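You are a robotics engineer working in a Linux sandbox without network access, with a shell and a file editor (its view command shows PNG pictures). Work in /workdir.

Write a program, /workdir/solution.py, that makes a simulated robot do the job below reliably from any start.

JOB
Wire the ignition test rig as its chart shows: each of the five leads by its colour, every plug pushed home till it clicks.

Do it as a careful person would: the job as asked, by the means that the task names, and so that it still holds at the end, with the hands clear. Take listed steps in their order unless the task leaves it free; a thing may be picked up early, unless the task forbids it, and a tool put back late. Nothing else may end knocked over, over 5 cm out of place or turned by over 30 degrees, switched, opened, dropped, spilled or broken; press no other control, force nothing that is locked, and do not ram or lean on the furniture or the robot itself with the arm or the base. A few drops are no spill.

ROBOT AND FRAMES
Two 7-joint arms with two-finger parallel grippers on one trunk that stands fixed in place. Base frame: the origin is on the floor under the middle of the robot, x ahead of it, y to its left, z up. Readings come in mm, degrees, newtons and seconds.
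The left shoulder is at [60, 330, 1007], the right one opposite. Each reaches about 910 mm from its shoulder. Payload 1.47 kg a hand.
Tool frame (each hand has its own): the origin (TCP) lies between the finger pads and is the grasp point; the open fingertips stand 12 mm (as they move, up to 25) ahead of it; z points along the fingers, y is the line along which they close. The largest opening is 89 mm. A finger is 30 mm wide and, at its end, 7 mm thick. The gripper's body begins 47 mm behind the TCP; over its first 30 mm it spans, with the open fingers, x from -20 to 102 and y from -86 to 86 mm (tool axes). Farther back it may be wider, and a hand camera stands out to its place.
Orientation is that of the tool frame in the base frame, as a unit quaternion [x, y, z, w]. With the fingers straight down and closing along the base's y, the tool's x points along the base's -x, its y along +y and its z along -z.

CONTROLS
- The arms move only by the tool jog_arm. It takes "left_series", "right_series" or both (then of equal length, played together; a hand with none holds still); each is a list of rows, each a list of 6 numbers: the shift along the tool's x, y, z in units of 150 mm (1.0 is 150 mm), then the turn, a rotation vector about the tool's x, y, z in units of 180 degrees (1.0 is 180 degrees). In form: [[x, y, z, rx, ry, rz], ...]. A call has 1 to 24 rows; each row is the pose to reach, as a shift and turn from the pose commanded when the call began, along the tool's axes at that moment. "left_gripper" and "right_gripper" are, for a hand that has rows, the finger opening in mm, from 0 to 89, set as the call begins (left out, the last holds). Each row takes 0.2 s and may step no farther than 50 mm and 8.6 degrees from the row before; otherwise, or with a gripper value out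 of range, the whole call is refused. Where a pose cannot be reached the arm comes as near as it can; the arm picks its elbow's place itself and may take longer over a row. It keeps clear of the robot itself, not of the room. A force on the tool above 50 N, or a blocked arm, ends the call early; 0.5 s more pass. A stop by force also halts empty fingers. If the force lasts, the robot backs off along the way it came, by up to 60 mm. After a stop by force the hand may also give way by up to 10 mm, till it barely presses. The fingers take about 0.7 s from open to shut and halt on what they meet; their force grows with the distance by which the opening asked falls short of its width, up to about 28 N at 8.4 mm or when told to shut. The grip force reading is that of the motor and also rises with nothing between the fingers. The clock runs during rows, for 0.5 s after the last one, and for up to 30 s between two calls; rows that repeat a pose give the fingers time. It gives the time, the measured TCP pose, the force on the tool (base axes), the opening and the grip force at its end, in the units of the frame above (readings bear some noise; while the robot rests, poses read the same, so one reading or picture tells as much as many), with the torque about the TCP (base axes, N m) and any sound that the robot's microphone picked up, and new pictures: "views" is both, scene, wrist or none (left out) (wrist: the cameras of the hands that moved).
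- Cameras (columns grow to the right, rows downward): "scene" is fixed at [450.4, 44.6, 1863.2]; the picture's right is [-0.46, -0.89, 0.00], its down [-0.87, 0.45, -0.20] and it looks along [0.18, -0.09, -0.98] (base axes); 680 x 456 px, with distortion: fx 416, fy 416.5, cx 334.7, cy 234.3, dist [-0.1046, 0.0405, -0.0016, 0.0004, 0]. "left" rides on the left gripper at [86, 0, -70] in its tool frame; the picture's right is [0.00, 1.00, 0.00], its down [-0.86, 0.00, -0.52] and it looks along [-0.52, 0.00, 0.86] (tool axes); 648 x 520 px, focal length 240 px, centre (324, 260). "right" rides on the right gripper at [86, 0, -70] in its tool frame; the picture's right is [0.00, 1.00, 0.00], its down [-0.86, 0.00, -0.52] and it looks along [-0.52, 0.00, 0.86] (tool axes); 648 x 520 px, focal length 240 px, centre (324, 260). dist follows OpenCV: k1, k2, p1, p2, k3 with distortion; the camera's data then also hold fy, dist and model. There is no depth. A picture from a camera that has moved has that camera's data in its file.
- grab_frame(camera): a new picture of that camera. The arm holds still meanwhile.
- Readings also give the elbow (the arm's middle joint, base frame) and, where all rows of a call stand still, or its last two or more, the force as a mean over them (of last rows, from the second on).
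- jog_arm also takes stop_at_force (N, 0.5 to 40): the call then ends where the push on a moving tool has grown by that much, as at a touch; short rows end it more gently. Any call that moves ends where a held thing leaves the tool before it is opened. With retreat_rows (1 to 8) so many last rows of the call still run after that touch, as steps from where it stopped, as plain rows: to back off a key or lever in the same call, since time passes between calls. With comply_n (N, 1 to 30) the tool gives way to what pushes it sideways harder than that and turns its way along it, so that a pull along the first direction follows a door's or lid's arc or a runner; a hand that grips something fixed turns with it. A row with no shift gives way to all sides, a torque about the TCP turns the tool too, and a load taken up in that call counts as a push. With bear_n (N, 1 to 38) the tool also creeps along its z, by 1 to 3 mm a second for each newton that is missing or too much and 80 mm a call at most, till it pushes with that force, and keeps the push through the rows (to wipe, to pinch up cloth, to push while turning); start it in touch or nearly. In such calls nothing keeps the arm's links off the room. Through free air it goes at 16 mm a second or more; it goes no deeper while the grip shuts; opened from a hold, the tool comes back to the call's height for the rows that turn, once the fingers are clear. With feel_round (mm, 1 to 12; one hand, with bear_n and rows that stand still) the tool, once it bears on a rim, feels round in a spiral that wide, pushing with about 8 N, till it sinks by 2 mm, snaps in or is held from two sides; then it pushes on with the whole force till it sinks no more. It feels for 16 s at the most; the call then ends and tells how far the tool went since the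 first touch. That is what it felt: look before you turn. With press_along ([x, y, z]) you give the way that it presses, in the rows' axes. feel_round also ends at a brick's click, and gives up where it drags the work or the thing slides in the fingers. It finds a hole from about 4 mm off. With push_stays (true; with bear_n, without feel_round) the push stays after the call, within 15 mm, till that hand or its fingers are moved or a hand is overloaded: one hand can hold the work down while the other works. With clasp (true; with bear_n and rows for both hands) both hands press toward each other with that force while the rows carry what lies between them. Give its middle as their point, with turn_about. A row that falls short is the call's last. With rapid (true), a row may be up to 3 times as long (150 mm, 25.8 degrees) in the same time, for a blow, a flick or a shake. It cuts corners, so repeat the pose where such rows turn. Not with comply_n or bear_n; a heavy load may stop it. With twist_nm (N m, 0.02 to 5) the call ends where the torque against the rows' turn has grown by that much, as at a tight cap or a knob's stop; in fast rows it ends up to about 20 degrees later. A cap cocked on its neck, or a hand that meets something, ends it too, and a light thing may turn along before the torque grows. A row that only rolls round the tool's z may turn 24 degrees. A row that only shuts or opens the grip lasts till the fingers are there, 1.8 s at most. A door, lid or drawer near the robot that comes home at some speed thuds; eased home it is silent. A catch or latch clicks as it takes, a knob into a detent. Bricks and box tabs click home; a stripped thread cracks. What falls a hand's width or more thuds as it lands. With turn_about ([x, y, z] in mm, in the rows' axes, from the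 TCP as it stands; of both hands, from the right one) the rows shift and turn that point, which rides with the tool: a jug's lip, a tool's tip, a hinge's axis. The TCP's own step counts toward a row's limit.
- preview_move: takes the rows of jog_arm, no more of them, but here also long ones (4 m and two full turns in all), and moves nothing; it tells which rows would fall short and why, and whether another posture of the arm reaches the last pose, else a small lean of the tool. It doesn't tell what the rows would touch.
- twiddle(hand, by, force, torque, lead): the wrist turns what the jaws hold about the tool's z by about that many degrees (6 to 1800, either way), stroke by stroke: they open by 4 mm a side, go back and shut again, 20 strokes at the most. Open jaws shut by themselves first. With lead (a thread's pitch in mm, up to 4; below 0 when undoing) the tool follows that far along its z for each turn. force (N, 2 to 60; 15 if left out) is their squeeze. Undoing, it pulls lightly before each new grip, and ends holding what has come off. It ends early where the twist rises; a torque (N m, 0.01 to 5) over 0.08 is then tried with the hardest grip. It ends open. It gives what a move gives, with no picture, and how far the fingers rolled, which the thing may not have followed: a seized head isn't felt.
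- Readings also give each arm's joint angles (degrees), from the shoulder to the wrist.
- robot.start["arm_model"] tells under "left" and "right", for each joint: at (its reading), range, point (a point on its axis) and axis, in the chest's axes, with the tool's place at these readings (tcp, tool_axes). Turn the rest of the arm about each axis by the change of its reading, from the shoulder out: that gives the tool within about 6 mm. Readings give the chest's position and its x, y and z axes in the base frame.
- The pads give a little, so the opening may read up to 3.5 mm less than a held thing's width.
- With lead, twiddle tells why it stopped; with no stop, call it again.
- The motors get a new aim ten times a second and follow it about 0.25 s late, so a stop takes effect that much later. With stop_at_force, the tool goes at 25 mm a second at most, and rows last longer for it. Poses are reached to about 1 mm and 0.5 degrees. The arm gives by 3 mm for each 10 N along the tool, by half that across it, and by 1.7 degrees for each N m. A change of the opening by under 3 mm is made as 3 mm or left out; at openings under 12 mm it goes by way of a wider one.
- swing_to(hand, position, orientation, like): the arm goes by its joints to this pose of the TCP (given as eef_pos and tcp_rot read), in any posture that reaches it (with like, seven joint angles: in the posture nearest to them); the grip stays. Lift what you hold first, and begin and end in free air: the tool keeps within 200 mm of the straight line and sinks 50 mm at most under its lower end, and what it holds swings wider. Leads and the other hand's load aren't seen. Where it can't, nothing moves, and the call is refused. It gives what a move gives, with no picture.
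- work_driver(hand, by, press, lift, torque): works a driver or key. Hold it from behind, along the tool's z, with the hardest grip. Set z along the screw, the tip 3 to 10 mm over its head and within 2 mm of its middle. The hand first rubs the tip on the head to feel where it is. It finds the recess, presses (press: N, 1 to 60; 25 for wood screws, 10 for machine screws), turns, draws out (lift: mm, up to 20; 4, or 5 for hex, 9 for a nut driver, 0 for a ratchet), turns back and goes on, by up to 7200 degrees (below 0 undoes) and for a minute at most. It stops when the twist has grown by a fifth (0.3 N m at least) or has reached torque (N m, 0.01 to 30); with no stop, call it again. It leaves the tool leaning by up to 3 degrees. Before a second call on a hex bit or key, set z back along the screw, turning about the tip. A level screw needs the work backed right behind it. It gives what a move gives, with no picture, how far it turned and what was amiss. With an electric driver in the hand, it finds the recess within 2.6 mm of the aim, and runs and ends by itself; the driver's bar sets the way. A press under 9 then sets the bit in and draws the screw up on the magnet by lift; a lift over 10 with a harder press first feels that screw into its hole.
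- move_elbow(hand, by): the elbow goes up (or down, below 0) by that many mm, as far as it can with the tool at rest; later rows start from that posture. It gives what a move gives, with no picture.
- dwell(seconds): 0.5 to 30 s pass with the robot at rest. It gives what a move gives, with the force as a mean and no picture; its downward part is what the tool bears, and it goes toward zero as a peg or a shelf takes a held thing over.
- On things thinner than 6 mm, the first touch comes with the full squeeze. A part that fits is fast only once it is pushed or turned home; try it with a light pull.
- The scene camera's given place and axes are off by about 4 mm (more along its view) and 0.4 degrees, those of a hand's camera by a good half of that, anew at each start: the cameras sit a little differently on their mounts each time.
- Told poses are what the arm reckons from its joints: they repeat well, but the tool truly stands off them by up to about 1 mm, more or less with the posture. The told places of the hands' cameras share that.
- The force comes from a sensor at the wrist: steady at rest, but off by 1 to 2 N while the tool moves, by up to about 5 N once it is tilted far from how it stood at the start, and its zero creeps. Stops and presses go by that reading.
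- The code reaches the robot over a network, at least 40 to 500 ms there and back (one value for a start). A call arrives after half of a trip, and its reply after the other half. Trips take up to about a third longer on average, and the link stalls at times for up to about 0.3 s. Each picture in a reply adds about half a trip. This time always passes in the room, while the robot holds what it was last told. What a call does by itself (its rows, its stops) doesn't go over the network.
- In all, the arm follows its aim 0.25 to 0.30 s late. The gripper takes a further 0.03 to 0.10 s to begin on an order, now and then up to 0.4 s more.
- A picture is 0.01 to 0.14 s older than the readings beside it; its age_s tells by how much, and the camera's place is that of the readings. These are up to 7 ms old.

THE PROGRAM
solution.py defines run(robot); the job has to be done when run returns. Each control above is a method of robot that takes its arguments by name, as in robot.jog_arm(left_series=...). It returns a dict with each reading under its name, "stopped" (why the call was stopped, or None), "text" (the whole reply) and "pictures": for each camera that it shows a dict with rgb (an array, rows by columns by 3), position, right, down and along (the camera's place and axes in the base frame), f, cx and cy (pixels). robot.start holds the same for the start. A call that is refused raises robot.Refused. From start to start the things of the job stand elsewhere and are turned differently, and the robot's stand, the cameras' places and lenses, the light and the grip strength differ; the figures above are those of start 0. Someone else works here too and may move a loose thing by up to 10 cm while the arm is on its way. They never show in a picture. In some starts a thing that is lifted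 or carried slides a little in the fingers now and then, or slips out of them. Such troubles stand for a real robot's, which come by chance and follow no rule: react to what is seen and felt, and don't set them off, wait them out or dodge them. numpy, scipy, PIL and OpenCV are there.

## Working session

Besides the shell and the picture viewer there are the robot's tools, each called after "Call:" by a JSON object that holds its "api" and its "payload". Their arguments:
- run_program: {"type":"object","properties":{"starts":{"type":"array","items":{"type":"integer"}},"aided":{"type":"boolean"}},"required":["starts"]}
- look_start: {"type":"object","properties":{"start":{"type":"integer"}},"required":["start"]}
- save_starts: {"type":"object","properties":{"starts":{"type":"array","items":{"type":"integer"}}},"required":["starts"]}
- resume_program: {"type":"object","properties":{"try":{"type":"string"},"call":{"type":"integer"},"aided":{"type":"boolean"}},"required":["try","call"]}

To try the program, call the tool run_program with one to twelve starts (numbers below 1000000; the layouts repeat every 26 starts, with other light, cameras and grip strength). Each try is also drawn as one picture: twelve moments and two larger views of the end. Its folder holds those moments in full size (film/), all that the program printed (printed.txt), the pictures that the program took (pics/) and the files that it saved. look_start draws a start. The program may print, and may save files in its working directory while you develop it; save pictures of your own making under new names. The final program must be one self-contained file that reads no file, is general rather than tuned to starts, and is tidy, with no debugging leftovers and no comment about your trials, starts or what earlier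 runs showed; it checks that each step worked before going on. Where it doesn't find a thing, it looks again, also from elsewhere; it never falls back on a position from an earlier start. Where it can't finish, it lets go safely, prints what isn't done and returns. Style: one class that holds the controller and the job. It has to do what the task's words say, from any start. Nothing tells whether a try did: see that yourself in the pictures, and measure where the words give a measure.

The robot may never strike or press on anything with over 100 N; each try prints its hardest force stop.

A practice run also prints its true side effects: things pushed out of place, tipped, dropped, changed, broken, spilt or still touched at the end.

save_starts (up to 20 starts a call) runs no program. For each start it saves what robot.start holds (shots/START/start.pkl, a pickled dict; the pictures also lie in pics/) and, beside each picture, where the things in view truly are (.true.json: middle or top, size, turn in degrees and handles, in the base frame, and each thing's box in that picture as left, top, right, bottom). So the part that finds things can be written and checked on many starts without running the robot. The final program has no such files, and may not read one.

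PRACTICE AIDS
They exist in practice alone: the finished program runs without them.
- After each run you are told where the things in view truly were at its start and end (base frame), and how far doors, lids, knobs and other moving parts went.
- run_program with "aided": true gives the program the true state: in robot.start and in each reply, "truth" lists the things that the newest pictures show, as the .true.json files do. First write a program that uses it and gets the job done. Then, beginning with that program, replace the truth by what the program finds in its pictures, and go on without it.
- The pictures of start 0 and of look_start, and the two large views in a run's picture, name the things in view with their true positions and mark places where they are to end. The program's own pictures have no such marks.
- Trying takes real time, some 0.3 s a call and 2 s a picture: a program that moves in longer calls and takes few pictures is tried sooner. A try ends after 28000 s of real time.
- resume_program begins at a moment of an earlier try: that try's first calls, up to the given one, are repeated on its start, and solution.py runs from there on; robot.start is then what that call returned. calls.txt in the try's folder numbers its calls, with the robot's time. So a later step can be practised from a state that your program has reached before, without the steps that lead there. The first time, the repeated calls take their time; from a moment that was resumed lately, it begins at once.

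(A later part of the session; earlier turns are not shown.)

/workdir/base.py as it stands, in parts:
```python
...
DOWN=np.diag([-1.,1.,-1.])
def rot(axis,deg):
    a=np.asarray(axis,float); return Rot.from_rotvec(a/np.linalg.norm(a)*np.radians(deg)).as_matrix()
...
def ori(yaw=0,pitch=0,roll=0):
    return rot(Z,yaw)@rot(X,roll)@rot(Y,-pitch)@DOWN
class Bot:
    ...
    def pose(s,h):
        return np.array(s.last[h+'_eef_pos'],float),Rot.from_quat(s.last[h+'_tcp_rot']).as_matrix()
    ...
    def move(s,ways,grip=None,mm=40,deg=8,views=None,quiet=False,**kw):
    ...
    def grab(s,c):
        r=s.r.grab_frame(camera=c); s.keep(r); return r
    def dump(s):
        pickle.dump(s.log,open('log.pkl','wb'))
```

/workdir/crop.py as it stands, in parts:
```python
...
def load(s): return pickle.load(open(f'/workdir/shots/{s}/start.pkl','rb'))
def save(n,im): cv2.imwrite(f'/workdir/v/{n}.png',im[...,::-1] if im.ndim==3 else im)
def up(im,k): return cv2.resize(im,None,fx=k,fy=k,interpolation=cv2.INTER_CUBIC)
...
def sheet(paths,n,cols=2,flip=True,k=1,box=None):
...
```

View /workdir/v/b.png

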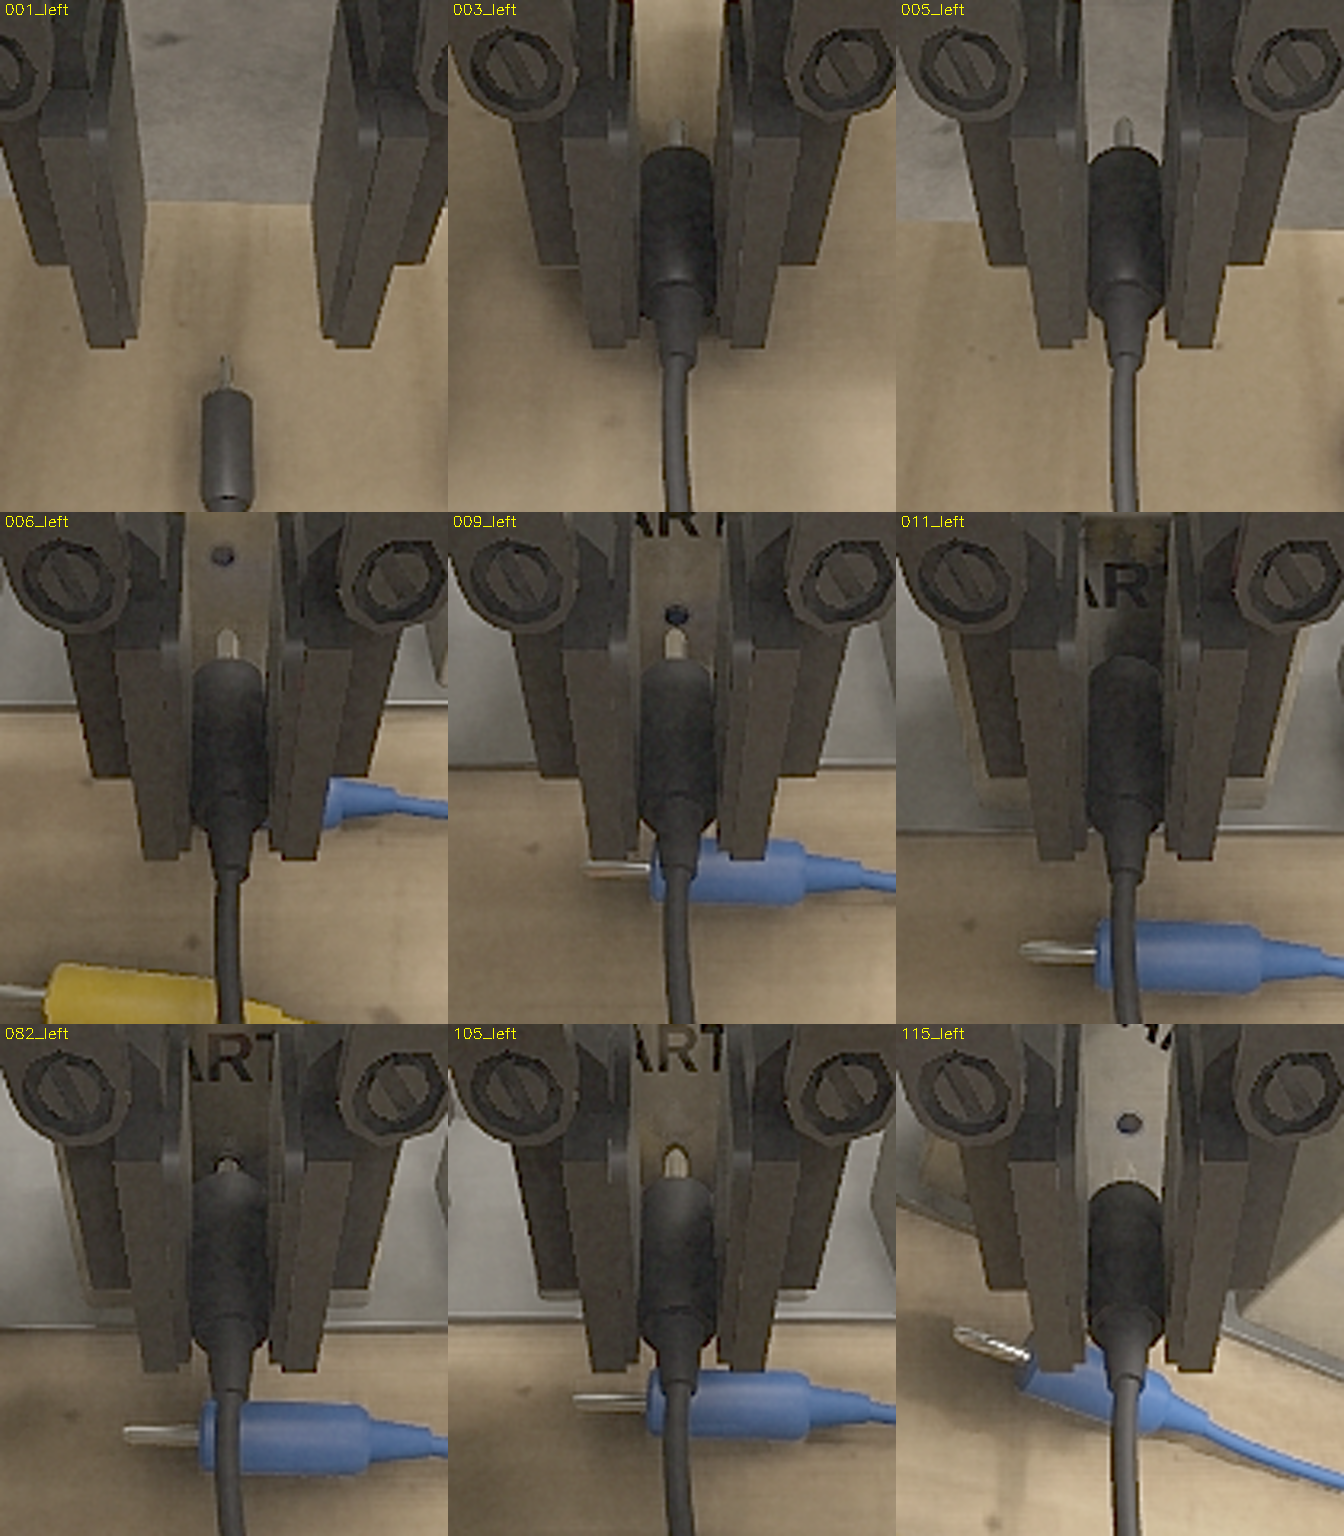

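```bash
cd /workdir; cat > t4.py <<'E'
def extra(r):
    return [l[:200] for l in r['text'].split('\n') if not any(k in l for k in('eef_pos','tcp_rot','joint','elbow','chest','clock','opening','grip_force','wrist_force','torque:','mean force','as much as was asked'))]
def run(robot):
    b=Bot(robot)
    H='left'
    def rep(r,tag=''):
        q,Q=b.pose(H)
        print('  ',tag,'t',r['clock'],'d',np.round(q+Q@off-S,1),'ang',np.degrees(Rot.from_matrix(Q@DOWN.T).as_rotvec()).round(1),'F',r[H+'_wrist_force'],'T',r[H+'_torque'],'op',r[H+'_opening'],'stop',bool(r['stopped']),extra(r))
    def mv(p,R,show=True,**k):
        r=b.move({H:[(p,R)]},quiet=True,**k)
        if show: rep(r)
        return r
    off=np.array([-34,0,20.0]); S=np.array([724.8,179.0-.8,776.8])
    try:
        R=ori(90); c=np.array([611,359,746.5]); a=-R[:,0]
        tip=c+27*a
        g=tip-R@off
        mv(g+[0,0,70],R,grip=28)
        mv(g,R)
        mv(g,R,grip=0,views='wrist')
        mv(g+[0,0,80],R,views='wrist')
        def at(d,dy,dz,R): return S+[d,dy,dz]-R@off
        R=ori(0)
        b.move({H:[(at(-70,0,30,R),R),(at(-25,0,0,R),R)]},views='wrist')
        for yaw,pit,roll in [(0,0,0),(0,0,-30),(0,2,0),(0,-2,0),(0,3.5,0),(0,-3.5,0),(3.5,0,0),(0,5,0),(0,-5,0)]:
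            print('trial',yaw,pit,roll)
            R=ori(yaw,pit,roll)
            mv(at(-5,0,0,R),R,show=False)
            mv(at(-5,0,0,R),R,views='wrist',show=False)
            mv(at(20,0,0,R),R,mm=1.5,stop_at_force=12)
            mv(at(-10,0,0,R),R,mm=3,show=False)
        print('comply')
        R=ori(0,7,0)
        mv(at(-5,0,0,R),R,show=False)
        mv(at(20,0,0,R),R,mm=1.5,stop_at_force=8)
        r=b.move({H:[b.cmd[H]]*15},bear_n=18,comply_n=1,press_along=[-1,0,0],quiet=True,views='wrist'); rep(r,'comply')
        print('regrip')
        q,Q=b.pose(H)
        mv(q,Q,grip=22,views='wrist')
        R=ori(0); q,Q=b.pose(H); d=(q+Q@off-S)[0]
        mv(at(d,0,0,R),R,views='wrist')
        mv(at(d,0,0,R),R,grip=0,views='wrist')
        mv(at(24,0,0,R),R,mm=1.5,stop_at_force=22,views='wrist')
        mv(at(-10,0,0,R),R,mm=3)
        print('wiggle')
        R=ori(0,-8,0)
        mv(at(-5,0,0,R),R,show=False)
        mv(at(20,0,0,R),R,mm=1.5,stop_at_force=8)
        for pit in(-10,-6,-4,-2,0):
            R=ori(0,pit,0)
            mv(at(8,0,0,R),R,show=False)
            mv(at(20,0,0,R),R,mm=1.5,stop_at_force=12)
        mv(at(24,0,0,R),R,mm=1.5,stop_at_force=22,views='wrist')
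        r=b.move({H:[b.cmd[H]]*10},bear_n=25,press_along=[-1,0,0],quiet=True,views='wrist'); rep(r,'bear')
        mv(b.cmd[H][0],R,grip=26,views='wrist')
        mv(b.cmd[H][0]+[0,0,60],R,views='wrist')
    finally:
        b.dump()
E
cat base.py t4.py > solution.py
```

```text
(no output)
```

Call:
{"api": "run_program", "payload": {"starts": [0]}}

```text
start 0: the program ran to its end; ended at 113 s after 65 calls; force stops 0; side effects: none; picture: runs/006_start0/film.png
truly, at the start (base frame, mm): black lead middle [558.0, 85.0, 742.0]; black plug middle [546.0, 359.0, 746.0], turned 2.0 degrees; black plug middle [568.0, -189.0, 746.0], turned -178.0 degrees; blue lead middle [679.0, -78.0, 742.0]; blue plug middle [689.0, 170.0, 746.0], turned -3.0 degrees; blue plug middle [667.0, -326.0, 746.0], turned 177.0 degrees; red lead middle [612.0, 133.0, 742.0]; red plug middle [611.0, 359.0, 746.0], turned 0.0 degrees; red plug middle [611.0, -92.0, 746.0], turned 180.0 degrees; green lead middle [634.0, -244.0, 743.0]; green plug middle [709.0, -34.0, 746.0], turned 74.0 degrees; green plug middle [610.0, -467.0, 746.0], turned 176.0 degrees; yellow lead middle [643.0, 2.0, 743.0]; yellow plug middle [641.0, 195.0, 746.0], turned -7.0 degrees; yellow plug middle [669.0, -190.0, 746.0], turned -175.0 degrees
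truly, at the end (base frame, mm): black lead middle [558.0, 85.0, 742.0]; black plug middle [546.0, 359.0, 746.0], turned 2.0 degrees; black plug middle [568.0, -189.0, 746.0], turned -178.0 degrees; blue lead middle [679.0, -78.0, 742.0]; blue plug middle [689.0, 170.0, 746.0], turned 0.0 degrees; blue plug middle [667.0, -326.0, 746.0], turned 177.0 degrees; red lead middle [563.0, 81.0, 746.0]; red plug middle [698.0, 177.0, 759.0], turned 8.0 degrees; red plug middle [614.0, -98.0, 747.0], turned -144.0 degrees; green lead middle [634.0, -244.0, 743.0]; green plug middle [709.0, -34.0, 746.0], turned 74.0 degrees; green plug middle [610.0, -467.0, 746.0], turned 176.0 degrees; yellow lead middle [644.0, 2.0, 743.0]; yellow plug middle [641.0, 196.0, 747.0], turned -8.0 degrees; yellow plug middle [669.0, -190.0, 746.0], turned -175.0 degrees
1.0] T [0.0, -0.01, -0.01] op 12.8 stop True []
trial 3.5 0 0
    t 59.0 d [ 7.6  0.2 -0. ] ang [-0.1  0.   3.6] F [0.5, -0.5, -2.8] T [-0.06, 0.03, -0.08] op 12.8 stop True []
trial 0 5 0
    t 65.5 d [ 6.6  0.1 -0. ] ang [ 0.  -4.9  0.1] F [3.4, -0.8, -2.5] T [-0.09, 0.0, -0.04] op 12.8 stop True []
trial 0 -5 0
    t 72.7 d [ 7.3 -0.1 -0.7] ang [-0.2  4.9  0. ] F [-0.2, -0.1, -2.8] T [-0.04, -0.05, -0.02] op 12.8 stop True []
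comply
    t 77.8 d [3.4 0.1 0.9] ang [ 0.2 -7.1  0. ] F [-0.5, -0.1, -1.6] T [-0.05, 0.03, -0.02] op 12.8 stop True []
   comply t 81.4 d [ 9.2 -0.   0.4] ang [ 0.3 -2.9  0.2] F [-17.8, 1.0, 0.8] T [-0.03, 0.33, 0.02] op 12.8 stop False []
regrip
    t 83.3 d [ 9.1 -0.1  0.5] ang [ 0.2 -2.7  0.2] F [-0.1, 0.2, -0.1] T [-0.03, -0.02, 0.0] op 21.6 stop False []
    t 84.4 d [17.2  2.2  5.1] ang [-0.2 -1.4  0.2] F [-0.5, 0.4, 0.1] T [-0.05, -0.08, 0.0] op 21.6 stop False []
    t 85.5 d [16.9 -0.   5.5] ang [-0.3 -1.4  0. ] F [-0.3, -2.3, 0.2] T [-0.12, -0.03, -0.07] op 12.4 stop False []
    t 87.8 d [19.   0.2  5.4] ang [-0.1 -0.8 -0.1] F [-2.6, -0.4, 2.1] T [-0.1, 0.0, 0.04] op 12.4 stop True []
    t 90.5 d [-9.6  2.2 -0.7] ang [ 0.  -0.6  0.3] F [0.0, 0.3, 0.0] T [-0.04, 0.0, 0.0] op 12.4 stop False []
wiggle
    t 94.7 d [ 8.9  2.  -1.6] ang [-0.1  8.1  0.2] F [-1.1, 0.6, -0.4] T [-0.06, 0.06, 0.01] op 12.4 stop True []
    t 97.1 d [9.7 0.5 1.8] ang [ 0.   9.6 -0.2] F [-0.9, 0.4, 0.5] T [-0.04, -0.03, 0.01] op 12.4 stop True []
    t 99.6 d [ 8.9 -1.3 -1.8] ang [-0.3  6.7 -0.1] F [-1.2, 0.5, -0.7] T [-0.09, 0.05, 0.01] op 12.4 stop True []
    t 102.1 d [8.7 1.3 0.9] ang [0.3 3.9 0.2] F [-1.1, 0.5, -0.6] T [-0.06, -0.02, 0.0] op 12.4 stop True []
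    t 104.6 d [ 8.6 -0.6 -0.6] ang [-0.1  1.9  0.2] F [-2.2, 0.7, -0.4] T [-0.05, 0.05, 0.0] op 12.4 stop True []
    t 107.1 d [ 8.4 -0.3  0.3] ang [ 0.  -0.3 -0.5] F [-2.6, 0.4, -0.4] T [-0.06, 0.1, 0.0] op 12.4 stop True []
    t 109.3 d [ 8.9  0.3 -0.8] ang [ 0.2  0.5 -0.1] F [-2.8, 0.0, -0.6] T [-0.04, 0.08, 0.0] op 12.0 stop True []
   bear t 110.9 d [19.   0.9  1.6] ang [ 0.2 -0.1  0.1] F [-1.8, -0.1, -0.7] T [-0.06, 0.02, -0.02] op 0.0 stop True ['stopped in row 5 (left hand): the held thing left the tool; the commanded pose is now the measured one']
    t 112.3 d [18.9  0.9  1.7] ang [ 0.2 -0.1  0.1] F [-0.7, 0.9, 0.0] T [-0.08, -0.02, -0.01] op 26.0 stop False []
    t 113.3 d [18.3  0.9 60.8] ang [0.1 0.  0.1] F [-0.2, 0.3, -0.5] T [-0.05, -0.02, 0.0] op 26.0 stop False []
```

```bash
cd /workdir; cut -c1-200 runs/006_start0/printed.txt | head -20; ls runs/006_start0/pics | grep png | tr '\n' ' '; python3 -c "
from crop import *
import crop,glob
D='runs/006_start0/pics/'
o=crop.rd
crop.rd=lambda p:(255*(o(p)/255.)**0.6).astype(np.uint8)
f=sorted(glob.glob(D+'*left.png'))
sheet(f[1:3]+f[4:6]+f[-10:],'b',cols=5,k=2.2,box=(265,125,385,285))
"
```

```text
    t 3.3 d [-114.3  207.9   39.3] ang [ 0.1 -0.1 90. ] F [0.1, 0.2, -0.2] T [-0.03, 0.01, 0.0] op 27.5 stop False []
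    t 4.5 d [-114.   208.   -30.4] ang [ 0.1 -0.1 90. ] F [0.0, 0.1, -0.2] T [-0.02, -0.01, 0.01] op 27.5 stop False []
    t 5.5 d [-113.8  207.6  -30.4] ang [ 0.  -0.1 89.9] F [-0.1, 0.1, -0.2] T [-0.02, -0.01, 0.01] op 12.8 stop False []
    t 6.7 d [-113.8  207.2   49.7] ang [ 0.  -0.1 89.9] F [0.0, 0.0, -0.4] T [-0.01, -0.01, 0.0] op 12.8 stop False []
t=10.4 left p=[665.4 178.2 796. ] err=[-0.4  0.  -0.8] rerr=[0.  0.  0.2] F=[-0.3, 0.3, -0.6] T=[-0.03, -0.05, 0.0] open=12.8 g=28.0 q=[18.8, 41.0, -6.0, 87.4, 5.0, 51.8, -168.6] stop=None
trial 0 0 0
    t 15.5 d [ 9.1  0.  -0.1] ang [0.1 0.3 0.3] F [-0.3, 0.2, -0.2] T [-0.01, -0.06, 0.01] op 12.8 stop True []
trial 0 0 -30
    t 23.4 d [ 9.7 -0.2  0. ] ang [-30.1   0.2  -0.5] F [-0.4, -0.2, -0.2] T [-0.05, -0.01, 0.03] op 12.8 stop True []
trial 0 2 0
    t 31.2 d [ 8.3 -0.1  0. ] ang [-0.1 -2.1  0.5] F [0.0, -0.1, -0.6] T [-0.01, 0.02, 0.01] op 12.8 stop True []
trial 0 -2 0
    t 38.3 d [ 9.4 -0.  -0.2] ang [ 0.3  2.1 -0.1] F [0.0, -0.2, -0.3] T [-0.02, -0.02, 0.0] op 12.8 stop True []
trial 0 3.5 0
    t 45.0 d [ 7.3 -0.2 -0.2] ang [-0.5 -3.6 -0.1] F [0.4, -0.2, -0.6] T [-0.05, 0.07, 0.02] op 12.8 stop True []
trial 0 -3.5 0
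    t 52.0 d [ 8.3 -0.1 -0.6] ang [ 0.3  3.6 -0.2] F [-1.7, -0.5, -1.0] T [0.0, -0.01, -0.01] op 12.8 stop True []
trial 3.5 0 0
    t 59.0 d [ 7.6  0.2 -0. ] ang [-0.1  0.   3.6] F [0.5, -0.5, -2.8] T [-0.06, 0.03, -0.08] op 12.8 stop True []
trial 0 5 0
000_left.png 000_right.png 000_scene.png 003_left.png 005_left.png 006_left.png 009_left.png 014_left.png 019_left.png 024_left.png 029_left.png 034_left.png 039_left.png 044_left.png 049_left.png 056_left.png 057_left.png 059_left.png 060_left.png 061_left.png 078_left.png 080_left.png 081_left.png 082_left.png 
```

View /workdir/v/b.png

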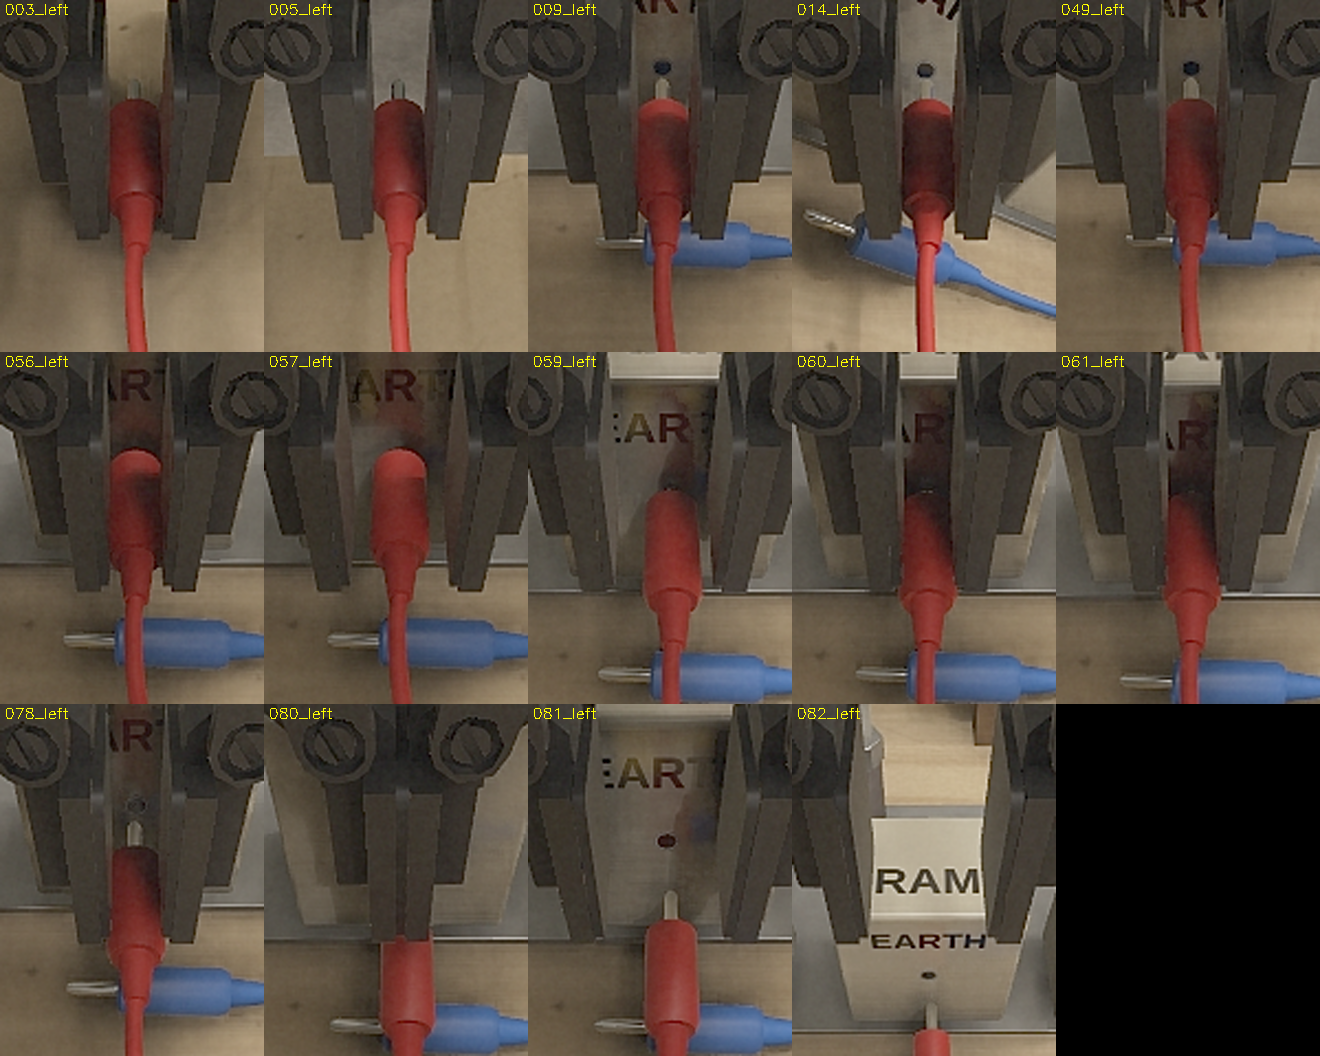

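```bash
cd /workdir; cat > t5.py <<'E'
def extra(r):
    return [l[:200] for l in r['text'].split('\n') if not any(k in l for k in('eef_pos','tcp_rot','joint','elbow','chest','clock','opening','grip_force','wrist_force','torque:','mean force','as much as was asked'))]
def run(robot):
    b=Bot(robot)
    def mv(H,p,R,**k):
        r=b.move({H:[(p,R)]},**k); e=extra(r)
        if e: print('    ',e)
        return r
    try:
        # right camera looks at the left gripper
        b.move({'left':[([480,130,900],ori(90))],'right':[([480,-120,940],ori(90,45))]},grip=89)
        mv('left',[480,130,900],ori(90),grip=13); b.grab('right')
        mv('left',[480,130,900],ori(90),grip=26); b.grab('right')
        mv('left',[480,130,900],ori(180),grip=26); b.grab('right')
        mv('left',[480,130,900],ori(270),grip=26); b.grab('right')
        mv('left',[480,130,900],ori(270),grip=13); b.grab('right')
        mv('right',[450,-330,1000],ori(-10))
        # long turn: red right plug with the left hand
        R=ori(270); g=np.array([611,-92+7,766.5])
        mv('left',g+[0,0,80],R,grip=26,views='wrist')
        mv('left',g,R); mv('left',g,R,grip=0); mv('left',g+[0,0,54],R)
        b.move({'left':[([600,-50,820],ori(180)),([590,0,820],ori(90)),([620,60,820],ori(0))]},views='both')
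        mv('left',[620,60,767],ori(0),views='both')
        mv('left',[620,60,767],ori(0),grip=26)
        mv('left',[620,60,860],ori(0),views='both')
        # leaning pinch on the blue left plug
        R=ori(87,0,0); R=rot(Y,-20)@R
        print(R[:,2])
        c=np.array([689,170-7,746.5])
        mv('left',c-R[:,2]*100,R,grip=22,views='wrist')
        mv('left',c-R[:,2]*35,R)
        mv('left',c-R[:,2]*18,R,stop_at_force=2,mm=2,views='wrist')
        mv('left',b.cmd['left'][0],R,grip=0,views='wrist')
        p=b.cmd['left'][0]+[-50,20,1]
        mv('left',p,R,views='wrist')
        mv('left',p+[0,0,30],R,views='wrist')
        mv('left',p,R)
        mv('left',p,R,grip=24)
        mv('left',p+[0,0,90],ori(87),views='wrist')
        # cable grip on the black lead
        R=ori(92); c=np.array([548,290,765.5])
        mv('left',c+[0,0,60],R,grip=20,views='wrist')
        mv('left',c+[0,0,8],R)
        mv('left',c-[0,0,4],R,stop_at_force=2,mm=2)
        mv('left',b.cmd['left'][0],R,grip=0,views='wrist')
        mv('left',c+[0,0,50],R,views='both')
        mv('left',c+[0,-60,50],R,views='wrist')
        mv('left',c+[0,-90,2],R)
        mv('left',c+[0,-90,2],R,grip=20)
        mv('left',c+[0,-90,80],R)
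        b.move({'left':[([620,220,950],ori(10))],'right':[([620,-260,950],ori(-10))]},grip=0,views='both')
    finally:
        b.dump()
E
cat base.py t5.py > solution.py
```

```text
(no output)
```

Call:
{"api": "run_program", "payload": {"starts": [0]}}

```text
start 0: the program ran to its end; ended at 65 s after 40 calls; force stops 0; side effects: none; picture: runs/007_start0/film.png
truly, at the start (base frame, mm): black lead middle [558.0, 85.0, 742.0]; black plug middle [546.0, 359.0, 746.0], turned 2.0 degrees; black plug middle [568.0, -189.0, 746.0], turned -178.0 degrees; blue lead middle [679.0, -78.0, 742.0]; blue plug middle [689.0, 170.0, 746.0], turned -3.0 degrees; blue plug middle [667.0, -326.0, 746.0], turned 177.0 degrees; red lead middle [612.0, 133.0, 742.0]; red plug middle [611.0, 359.0, 746.0], turned 0.0 degrees; red plug middle [611.0, -92.0, 746.0], turned 180.0 degrees; green lead middle [634.0, -244.0, 743.0]; green plug middle [709.0, -34.0, 746.0], turned 74.0 degrees; green plug middle [610.0, -467.0, 746.0], turned 176.0 degrees; yellow lead middle [643.0, 2.0, 743.0]; yellow plug middle [641.0, 195.0, 746.0], turned -7.0 degrees; yellow plug middle [669.0, -190.0, 746.0], turned -175.0 degrees
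truly, at the end (base frame, mm): black lead middle [558.0, 85.0, 742.0]; black plug middle [546.0, 359.0, 746.0], turned 2.0 degrees; black plug middle [568.0, -189.0, 746.0], turned -178.0 degrees; blue lead middle [679.0, -78.0, 742.0]; blue plug middle [689.0, 170.0, 746.0], turned -3.0 degrees; blue plug middle [667.0, -326.0, 746.0], turned 177.0 degrees; red lead middle [612.0, 133.0, 742.0]; red plug middle [611.0, 359.0, 746.0], turned 0.0 degrees; red plug middle [611.0, -92.0, 746.0], turned 180.0 degrees; green lead middle [634.0, -244.0, 743.0]; green plug middle [709.0, -34.0, 746.0], turned 74.0 degrees; green plug middle [610.0, -467.0, 746.0], turned 176.0 degrees; yellow lead middle [643.0, 2.0, 743.0]; yellow plug middle [641.0, 195.0, 746.0], turned -7.0 degrees; yellow plug middle [669.0, -190.0, 746.0], turned -175.0 degrees
] T=[-0.02, 0.0, -0.01] open=23.9 g=0.0 q=[-3.4, 31.4, 20.3, 114.7, -32.6, 18.0, -66.0] stop=None
t=49.3 left p=[633.2 146.7 883.5] err=[  0.4 -36.3  29.1] rerr=[ -0.   -0.3 -15. ] F=[-0.5, 0.1, 0.4] T=[-0.02, -0.05, 0.01] open=23.9 g=0.1 q=[-5.8, 32.9, 29.9, 90.3, -18.1, 61.4, -79.2] stop=None
t=51.6 left p=[579.1 271.1 853.8] err=[ 31.1 -18.9  28.3] rerr=[ -0.1   0.1 -14.9] F=[0.0, 0.1, 0.1] T=[-0.01, -0.01, 0.01] open=19.9 g=0.1 q=[-20.1, 20.0, 28.6, 113.6, -12.4, 49.4, -87.8] stop=None
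t=53.4 left p=[579.3 272.7 802.5] err=[ 31.3 -17.3  29. ] rerr=[ -0.2  -0.  -14.9] F=[-0.3, 0.1, 0.0] T=[-0.02, -0.04, 0.0] open=19.9 g=0.1 q=[-18.6, 25.5, 26.3, 115.5, -16.3, 42.6, -85.4] stop=None
t=55.2 left p=[579.6 272.5 789.7] err=[ 31.6 -17.5  28.2] rerr=[ -0.1   0.1 -14.9] F=[-0.3, 0.2, 0.2] T=[-0.04, -0.04, 0.0] open=19.9 g=0.0 q=[-18.0, 27.0, 25.6, 115.6, -17.3, 41.1, -84.7] stop=None
t=56.3 left p=[579.5 272.5 789.8] err=[ 31.5 -17.5  28.3] rerr=[ -0.1   0.1 -14.9] F=[-0.4, 0.4, 0.1] T=[-0.06, -0.06, 0.01] open=0.0 g=22.5 q=[-18.0, 27.0, 25.6, 115.6, -17.3, 41.1, -84.7] stop=None
t=57.4 left p=[579.  272.7 843.5] err=[ 31.  -17.3  28. ] rerr=[ -0.2  -0.  -14.9] F=[-0.2, 0.2, -0.6] T=[-0.04, -0.02, 0.0] open=0.0 g=22.6 q=[-19.9, 20.9, 28.1, 114.2, -13.0, 47.9, -87.5] stop=None
t=58.7 left p=[563.4 213.7 844.1] err=[ 15.4 -16.3  28.6] rerr=[ -0.    0.2 -14.9] F=[0.0, 0.0, 0.4] T=[-0.02, 0.0, -0.01] open=0.0 g=22.8 q=[-14.9, 20.2, 29.7, 115.5, -13.4, 47.7, -80.6] stop=None
t=59.8 left p=[556.6 185.5 796.3] err=[  8.6 -14.5  28.8] rerr=[  0.   -0.  -14.9] F=[-0.3, 0.3, 0.0] T=[-0.05, -0.05, -0.01] open=0.0 g=22.5 q=[-10.4, 25.8, 27.9, 116.7, -17.9, 41.6, -74.3] stop=None
t=60.8 left p=[556.2 185.2 795.8] err=[  8.2 -14.8  28.3] rerr=[ -0.    0.2 -15. ] F=[-0.1, 0.4, -0.2] T=[-0.07, -0.02, 0.0] open=19.9 g=0.0 q=[-10.4, 25.9, 27.9, 116.8, -17.9, 41.6, -74.3] stop=None
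t=61.8 left p=[555.6 185.4 874. ] err=[  7.6 -14.6  28.5] rerr=[  0.   -0.  -14.9] F=[-0.2, 0.3, -0.4] T=[-0.05, -0.03, -0.01] open=19.9 g=0.1 q=[-13.1, 17.1, 31.5, 114.1, -11.3, 51.6, -78.7] stop=None
t=64.8 left p=[630.9 186.6 978.5] err=[ 10.9 -33.4  28.5] rerr=[ -0.1  -0.  -15. ] F=[-0.2, 0.2, -0.1] T=[-0.02, -0.03, 0.0] open=0.0 g=22.5 q=[-18.0, 28.6, 42.3, 84.3, -19.4, 74.5, -159.0] stop=None
t=64.8 right p=[ 548.  -311.8  988.9] err=[-72.  -51.8  38.9] rerr=[ -9.    8.9 -21.6] F=[0.0, 0.4, 0.5] T=[-0.08, -0.01, 0.01] open=0.0 g=23.1 q=[124.9, -60.9, -79.2, 92.3, -58.3, 110.7, -105.7] stop=None
```

```bash
cd /workdir; sed 's/F=.*open/open/' runs/007_start0/printed.txt | cut -c1-300 | head -32; ls runs/007_start0/pics | grep png | tr '\n' ' '; python3 -c "
from crop import *
import crop,glob
D='runs/007_start0/pics/'
f=sorted(glob.glob(D+'*right.png'))
sheet(f[1:5],'b',cols=2)
"
```

```text
t=2.6 left p=[471.7 135.4 928.6] err=[-8.3  5.4 28.6] rerr=[  0.    0.2 -15. ] open=88.8 g=0.1 q=[34.8, -0.1, -9.5, 123.6, 0.0, 56.7, -79.7] stop=None
t=2.6 right p=[ 466.7 -131.5  971.4] err=[-13.3 -11.5  31.4] rerr=[ -8.6   9.  -21.4] open=88.8 g=0.0 q=[122.1, -115.9, -57.5, 133.0, -83.3, 95.5, -175.5] stop=None
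t=4.1 left p=[471.9 135.5 928.2] err=[-8.1  5.5 28.2] rerr=[  0.    0.2 -15.1] open=13.2 g=0.1 q=[34.8, -0.1, -9.6, 123.6, 0.0, 56.6, -79.8] stop=None
t=5.2 left p=[471.9 135.5 928.3] err=[-8.1  5.5 28.3] rerr=[  0.    0.2 -15.1] open=26.5 g=0.1 q=[34.8, -0.1, -9.6, 123.6, 0.0, 56.6, -79.8] stop=None
t=8.4 left p=[471.7 135.3 927.8] err=[-8.3  5.3 27.8] rerr=[  0.1   0.1 -14.9] open=26.5 g=0.1 q=[33.3, -0.1, -7.9, 123.8, -0.1, 56.5, 10.5] stop=None
t=11.6 left p=[471.9 135.8 927.8] err=[-8.1  5.8 27.8] rerr=[ -0.2   0.  -15. ] open=26.5 g=0.0 q=[31.7, -0.2, -6.5, 123.9, 0.1, 56.3, 100.2] stop=None
t=12.8 left p=[471.8 135.8 927.8] err=[-8.2  5.8 27.8] rerr=[ -0.2   0.  -15.1] open=13.7 g=0.1 q=[31.7, -0.2, -6.5, 123.9, 0.1, 56.3, 100.1] stop=None
t=16.4 right p=[ 376.  -306.6 1070.4] err=[-74.   23.4  70.4] rerr=[ -8.7   8.9 -21.7] open=88.8 g=0.0 q=[101.9, -61.7, -51.6, 115.1, -41.4, 118.6, -92.4] stop=None
t=19.2 left p=[ 542.9 -106.2  875. ] err=[-68.1 -21.2  28.5] rerr=[ -0.2   0.  -15.1] open=26.5 g=0.1 q=[43.9, 40.7, -2.7, 74.0, 2.1, 65.2, 115.9] stop=None
t=21.1 left p=[ 542.9 -106.6  795. ] err=[-68.1 -21.6  28.5] rerr=[ -0.2   0.  -15.1] open=26.5 g=0.0 q=[44.0, 46.5, -2.7, 77.9, 2.5, 55.7, 115.7] stop=None
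t=22.3 left p=[ 542.9 -106.7  795. ] err=[-68.1 -21.7  28.5] rerr=[ -0.2   0.  -15.1] open=0.0 g=20.5 q=[44.0, 46.5, -2.7, 77.9, 2.5, 55.7, 115.7] stop=None
t=23.3 left p=[ 542.3 -105.8  848.7] err=[-68.7 -20.8  28.2] rerr=[ -0.1   0.1 -15.1] open=0.0 g=20.0 q=[44.1, 42.2, -2.9, 76.0, 2.3, 61.9, 115.8] stop=None
t=31.7 left p=[589.2  30.9 848.4] err=[-30.8 -29.1  28.4] rerr=[ -0.2   0.2 -15.2] open=0.0 g=20.0 q=[-3.7, 42.0, 43.7, 89.2, -31.4, 61.8, -147.4] stop=None
t=33.0 left p=[588.7  31.4 795. ] err=[-31.3 -28.6  28. ] rerr=[ -0.2   0.1 -15.2] open=0.0 g=20.0 q=[-2.3, 46.3, 40.9, 91.1, -34.5, 56.0, -145.5] stop=None
t=34.4 left p=[588.9  31.7 795.2] err=[-31.1 -28.3  28.2] rerr=[ -0.2   0.1 -15.2] open=26.0 g=0.1 q=[-2.3, 46.2, 40.9, 91.2, -34.5, 56.0, -145.5] stop=None
t=35.7 left p=[589.8  32.3 888.2] err=[-30.2 -27.7  28.2] rerr=[ -0.2   0.1 -15.1] open=26.0 g=0.0 q=[-4.2, 39.0, 45.1, 87.0, -29.0, 66.2, -148.8] stop=None
[ 0.34202014  0.         -0.93969262]
t=38.8 left p=[648.9 121.8 868.7] err=[ -5.9 -41.2  28.2] rerr=[ -0.   0. -15.] open=22.1 g=0.1 q=[-4.8, 26.6, 26.3, 108.5, -25.5, 29.4, -70.5] stop=None
t=40.1 left p=[670.7 116.  807.5] err=[ -6.3 -47.   28.1] rerr=[  0.1   0.  -14.8] open=22.1 g=0.1 q=[-0.3, 36.5, 21.3, 103.2, -30.8, 25.0, -67.0] stop=None
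t=42.5 left p=[676.5 114.3 791.4] err=[ -6.3 -48.7  28. ] rerr=[  0.1   0.  -14.8] open=22.1 g=0.1 q=[0.8, 39.3, 20.0, 101.4, -31.8, 24.0, -66.3] stop=None
t=43.6 left p=[676.6 114.4 791.4] err=[ -6.2 -48.6  28. ] rerr=[  0.1   0.  -14.8] open=0.0 g=22.5 q=[0.8, 39.3, 20.0, 101.4, -31.8, 23.9, -66.3] stop=None
t=44.7 left p=[633.1 146.5 792.7] err=[  0.3 -36.5  28.3] rerr=[  0.1  -0.1 -15. ] open=0.0 g=22.8 q=[-3.2, 31.4, 20.2, 114.7, -32.6, 17.8, -66.0] stop=None
t=45.7 left p=[633.3 147.  823.3] err=[  0.5 -36.   28.9] rerr=[  0.   -0.1 -14.8] open=0.0 g=22.9 q=[-5.9, 27.8, 23.7, 114.9, -29.3, 21.5, -68.8] stop=None
t=46.8 left p=[633.7 147.1 793.1] err=[  0.9 -35.9  28.7] rerr=[  0.1   0.  -14.8] open=0.0 g=23.1 q=[-3.4, 31.4, 20.4, 114.6, -32.6, 18.0, -66.0] stop=None
t=48.0 left p=[633.4 147.1 792.8] err=[  0.6 -35.9  28.4] rerr=[  0.1   0.  -14.8] open=23.9 g=0.0 q=[-3.4, 31.4, 20.3, 114.7, -32.6, 18.0, -66.0] stop=None
t=49.3 left p=[633.2 146.7 883.5] err=[  0.4 -36.3  29.1] rerr=[ -0.   -0.3 -15. ] open=23.9 g=0.1 q=[-5.8, 32.9, 29.9, 90.3, -18.1, 61.4, -79.2] stop=None
t=51.6 left p=[579.1 271.1 853.8] err=[ 31.1 -18.9  28.3] rerr=[ -0.1   0.1 -14.9] open=19.9 g=0.1 q=[-20.1, 20.0, 28.6, 113.6, -12.4, 49.4, -87.8] stop=None
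t=53.4 left p=[579.3 272.7 802.5] err=[ 31.3 -17.3  29. ] rerr=[ -0.2  -0.  -14.9] open=19.9 g=0.1 q=[-18.6, 25.5, 26.3, 115.5, -16.3, 42.6, -85.4] stop=None
t=55.2 left p=[579.6 272.5 789.7] err=[ 31.6 -17.5  28.2] rerr=[ -0.1   0.1 -14.9] open=19.9 g=0.0 q=[-18.0, 27.0, 25.6, 115.6, -17.3, 41.1, -84.7] stop=None
t=56.3 left p=[579.5 272.5 789.8] err=[ 31.5 -17.5  28.3] rerr=[ -0.1   0.1 -14.9] open=0.0 g=22.5 q=[-18.0, 27.0, 25.6, 115.6, -17.3, 41.1, -84.7] stop=None
t=57.4 left p=[579.  272.7 843.5] err=[ 31.  -17.3  28. ] rerr=[ -0.2  -0.  -14.9] open=0.0 g=22.6 q=[-19.9, 20.9, 28.1, 114.2, -13.0, 47.9, -87.5] stop=None
t=58.7 left p=[563.4 213.7 844.1] err=[ 15.4 -16.3  28.6] rerr=[ -0.    0.2 -14.9] open=0.0 g=22.8 q=[-14.9, 20.2, 29.7, 115.5, -13.4, 47.7, -80.6] stop=None
000_left.png 000_right.png 000_scene.png 003_right.png 006_right.png 008_right.png 011_right.png 013_right.png 015_left.png 022_left.png 022_scene.png 023_left.png 023_scene.png 025_left.png 025_scene.png 026_left.png 028_left.png 030_left.png 031_left.png 032_left.png 036_left.png 037_left.png 041_left.png 042_left.png 042_scene.png 043_left.png 047_left.png 047_right.png 047_scene.png 
```

View /workdir/v/b.png

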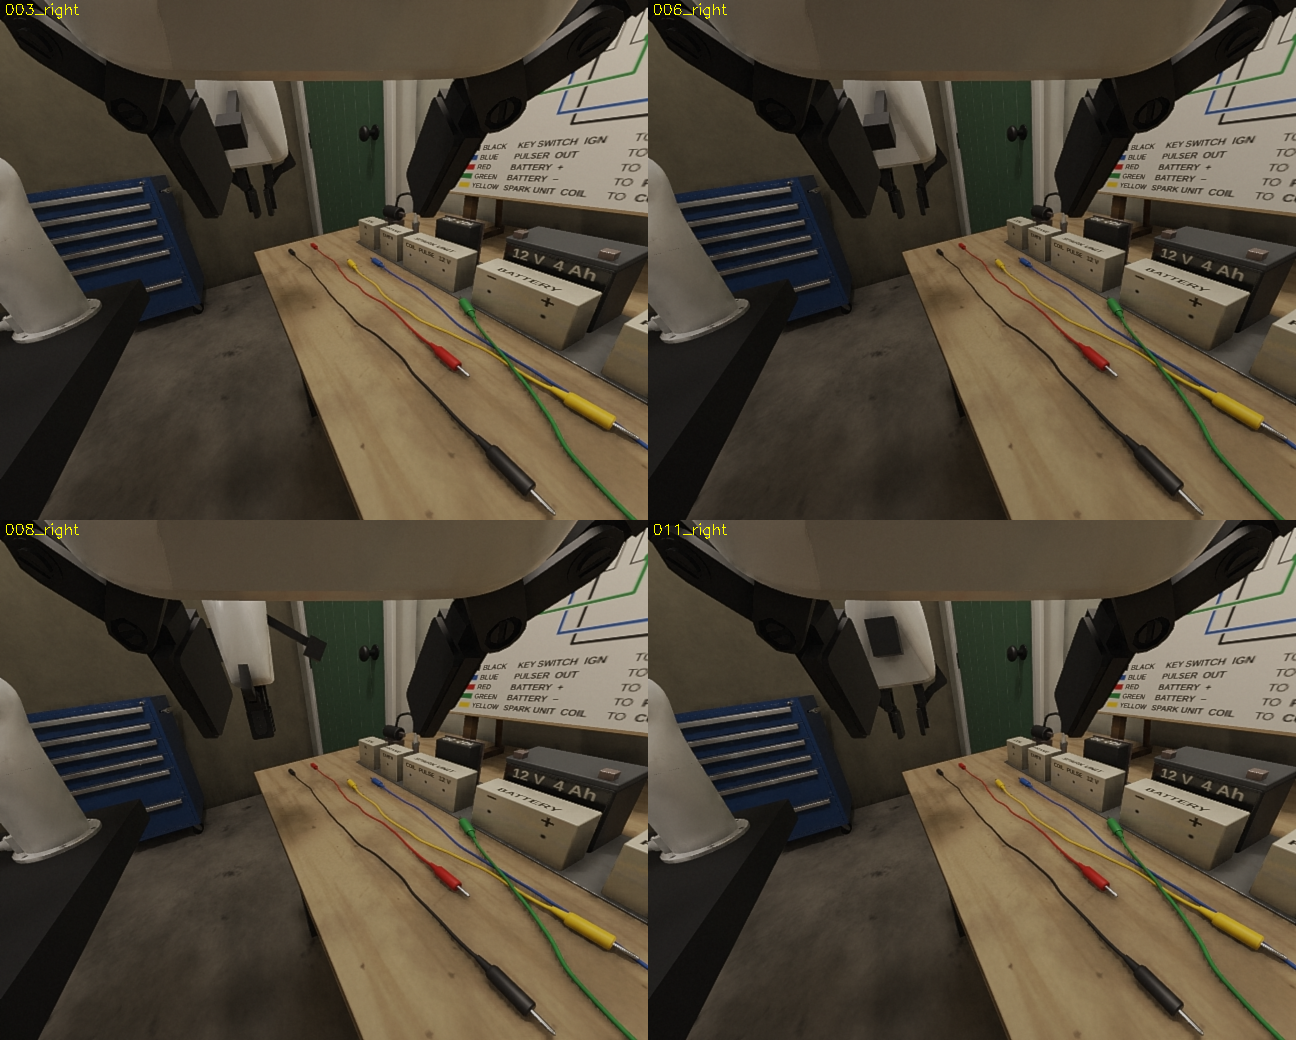

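```bash
cd /workdir; cat > m0.py <<'E'
from crop import *
from scipy.spatial.transform import Rotation as Rot
A=[];ims=[]
for s in range(40):
    d=load(s)
    for h in('left','right'):
        R=Rot.from_quat(d[h+'_tcp_rot']).as_matrix(); p=d['pictures'][h]
        A.append(np.r_[R.T@(p['position']-d[h+'_eef_pos']),d[h+'_opening']])
        if s<6: ims.append((255*(p['rgb'][::-1,::-1][40:240,80:280]/255.)**.6).astype(np.uint8))
A=np.array(A); print(A[:12].round(1)); print(A[::2].mean(0),A[::2].std(0),A[1::2].mean(0),A[1::2].std(0))
save('a',up(np.vstack([np.hstack(ims[i:i+4]) for i in (0,4,8)]),1.7))
import json,collections
c=collections.Counter()
for s in range(26):
    for th in json.load(open(f'shots/{s}/pics/000_scene.true.json'))['things']:
        if 'plug' in th['name']: c[th['tilt']]+=1
print(c)
E
python3 m0.py
```

```text
[[ 85.2   1.5 -71.   88.8]
 [ 85.5  -0.4 -70.7  88.8]
 [ 87.   -0.4 -70.9  88.8]
 [ 85.3   0.8 -70.3  88.8]
 [ 84.1   0.5 -71.   88.9]
 [ 85.9  -0.7 -70.4  88.9]
 [ 86.9  -0.5 -70.7  88.9]
 [ 85.3   0.2 -70.5  88.9]
 [ 85.    0.8 -70.5  88.8]
 [ 85.8  -0.2 -70.4  88.8]
 [ 84.9  -1.  -70.7  88.9]
 [ 86.1   0.2 -70.4  88.9]]
[ 8.57092403e+01 -3.59011706e-02 -7.08700062e+01  8.88300000e+01] [0.92824368 0.93128175 0.19013    0.0781025 ] [ 8.56939621e+01  4.34304956e-02 -7.04544858e+01  8.88300000e+01] [0.3005905  0.38480141 0.17242747 0.0781025 ]
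Counter({90: 244, 89: 11, 88: 3, 85: 1, 87: 1})
```

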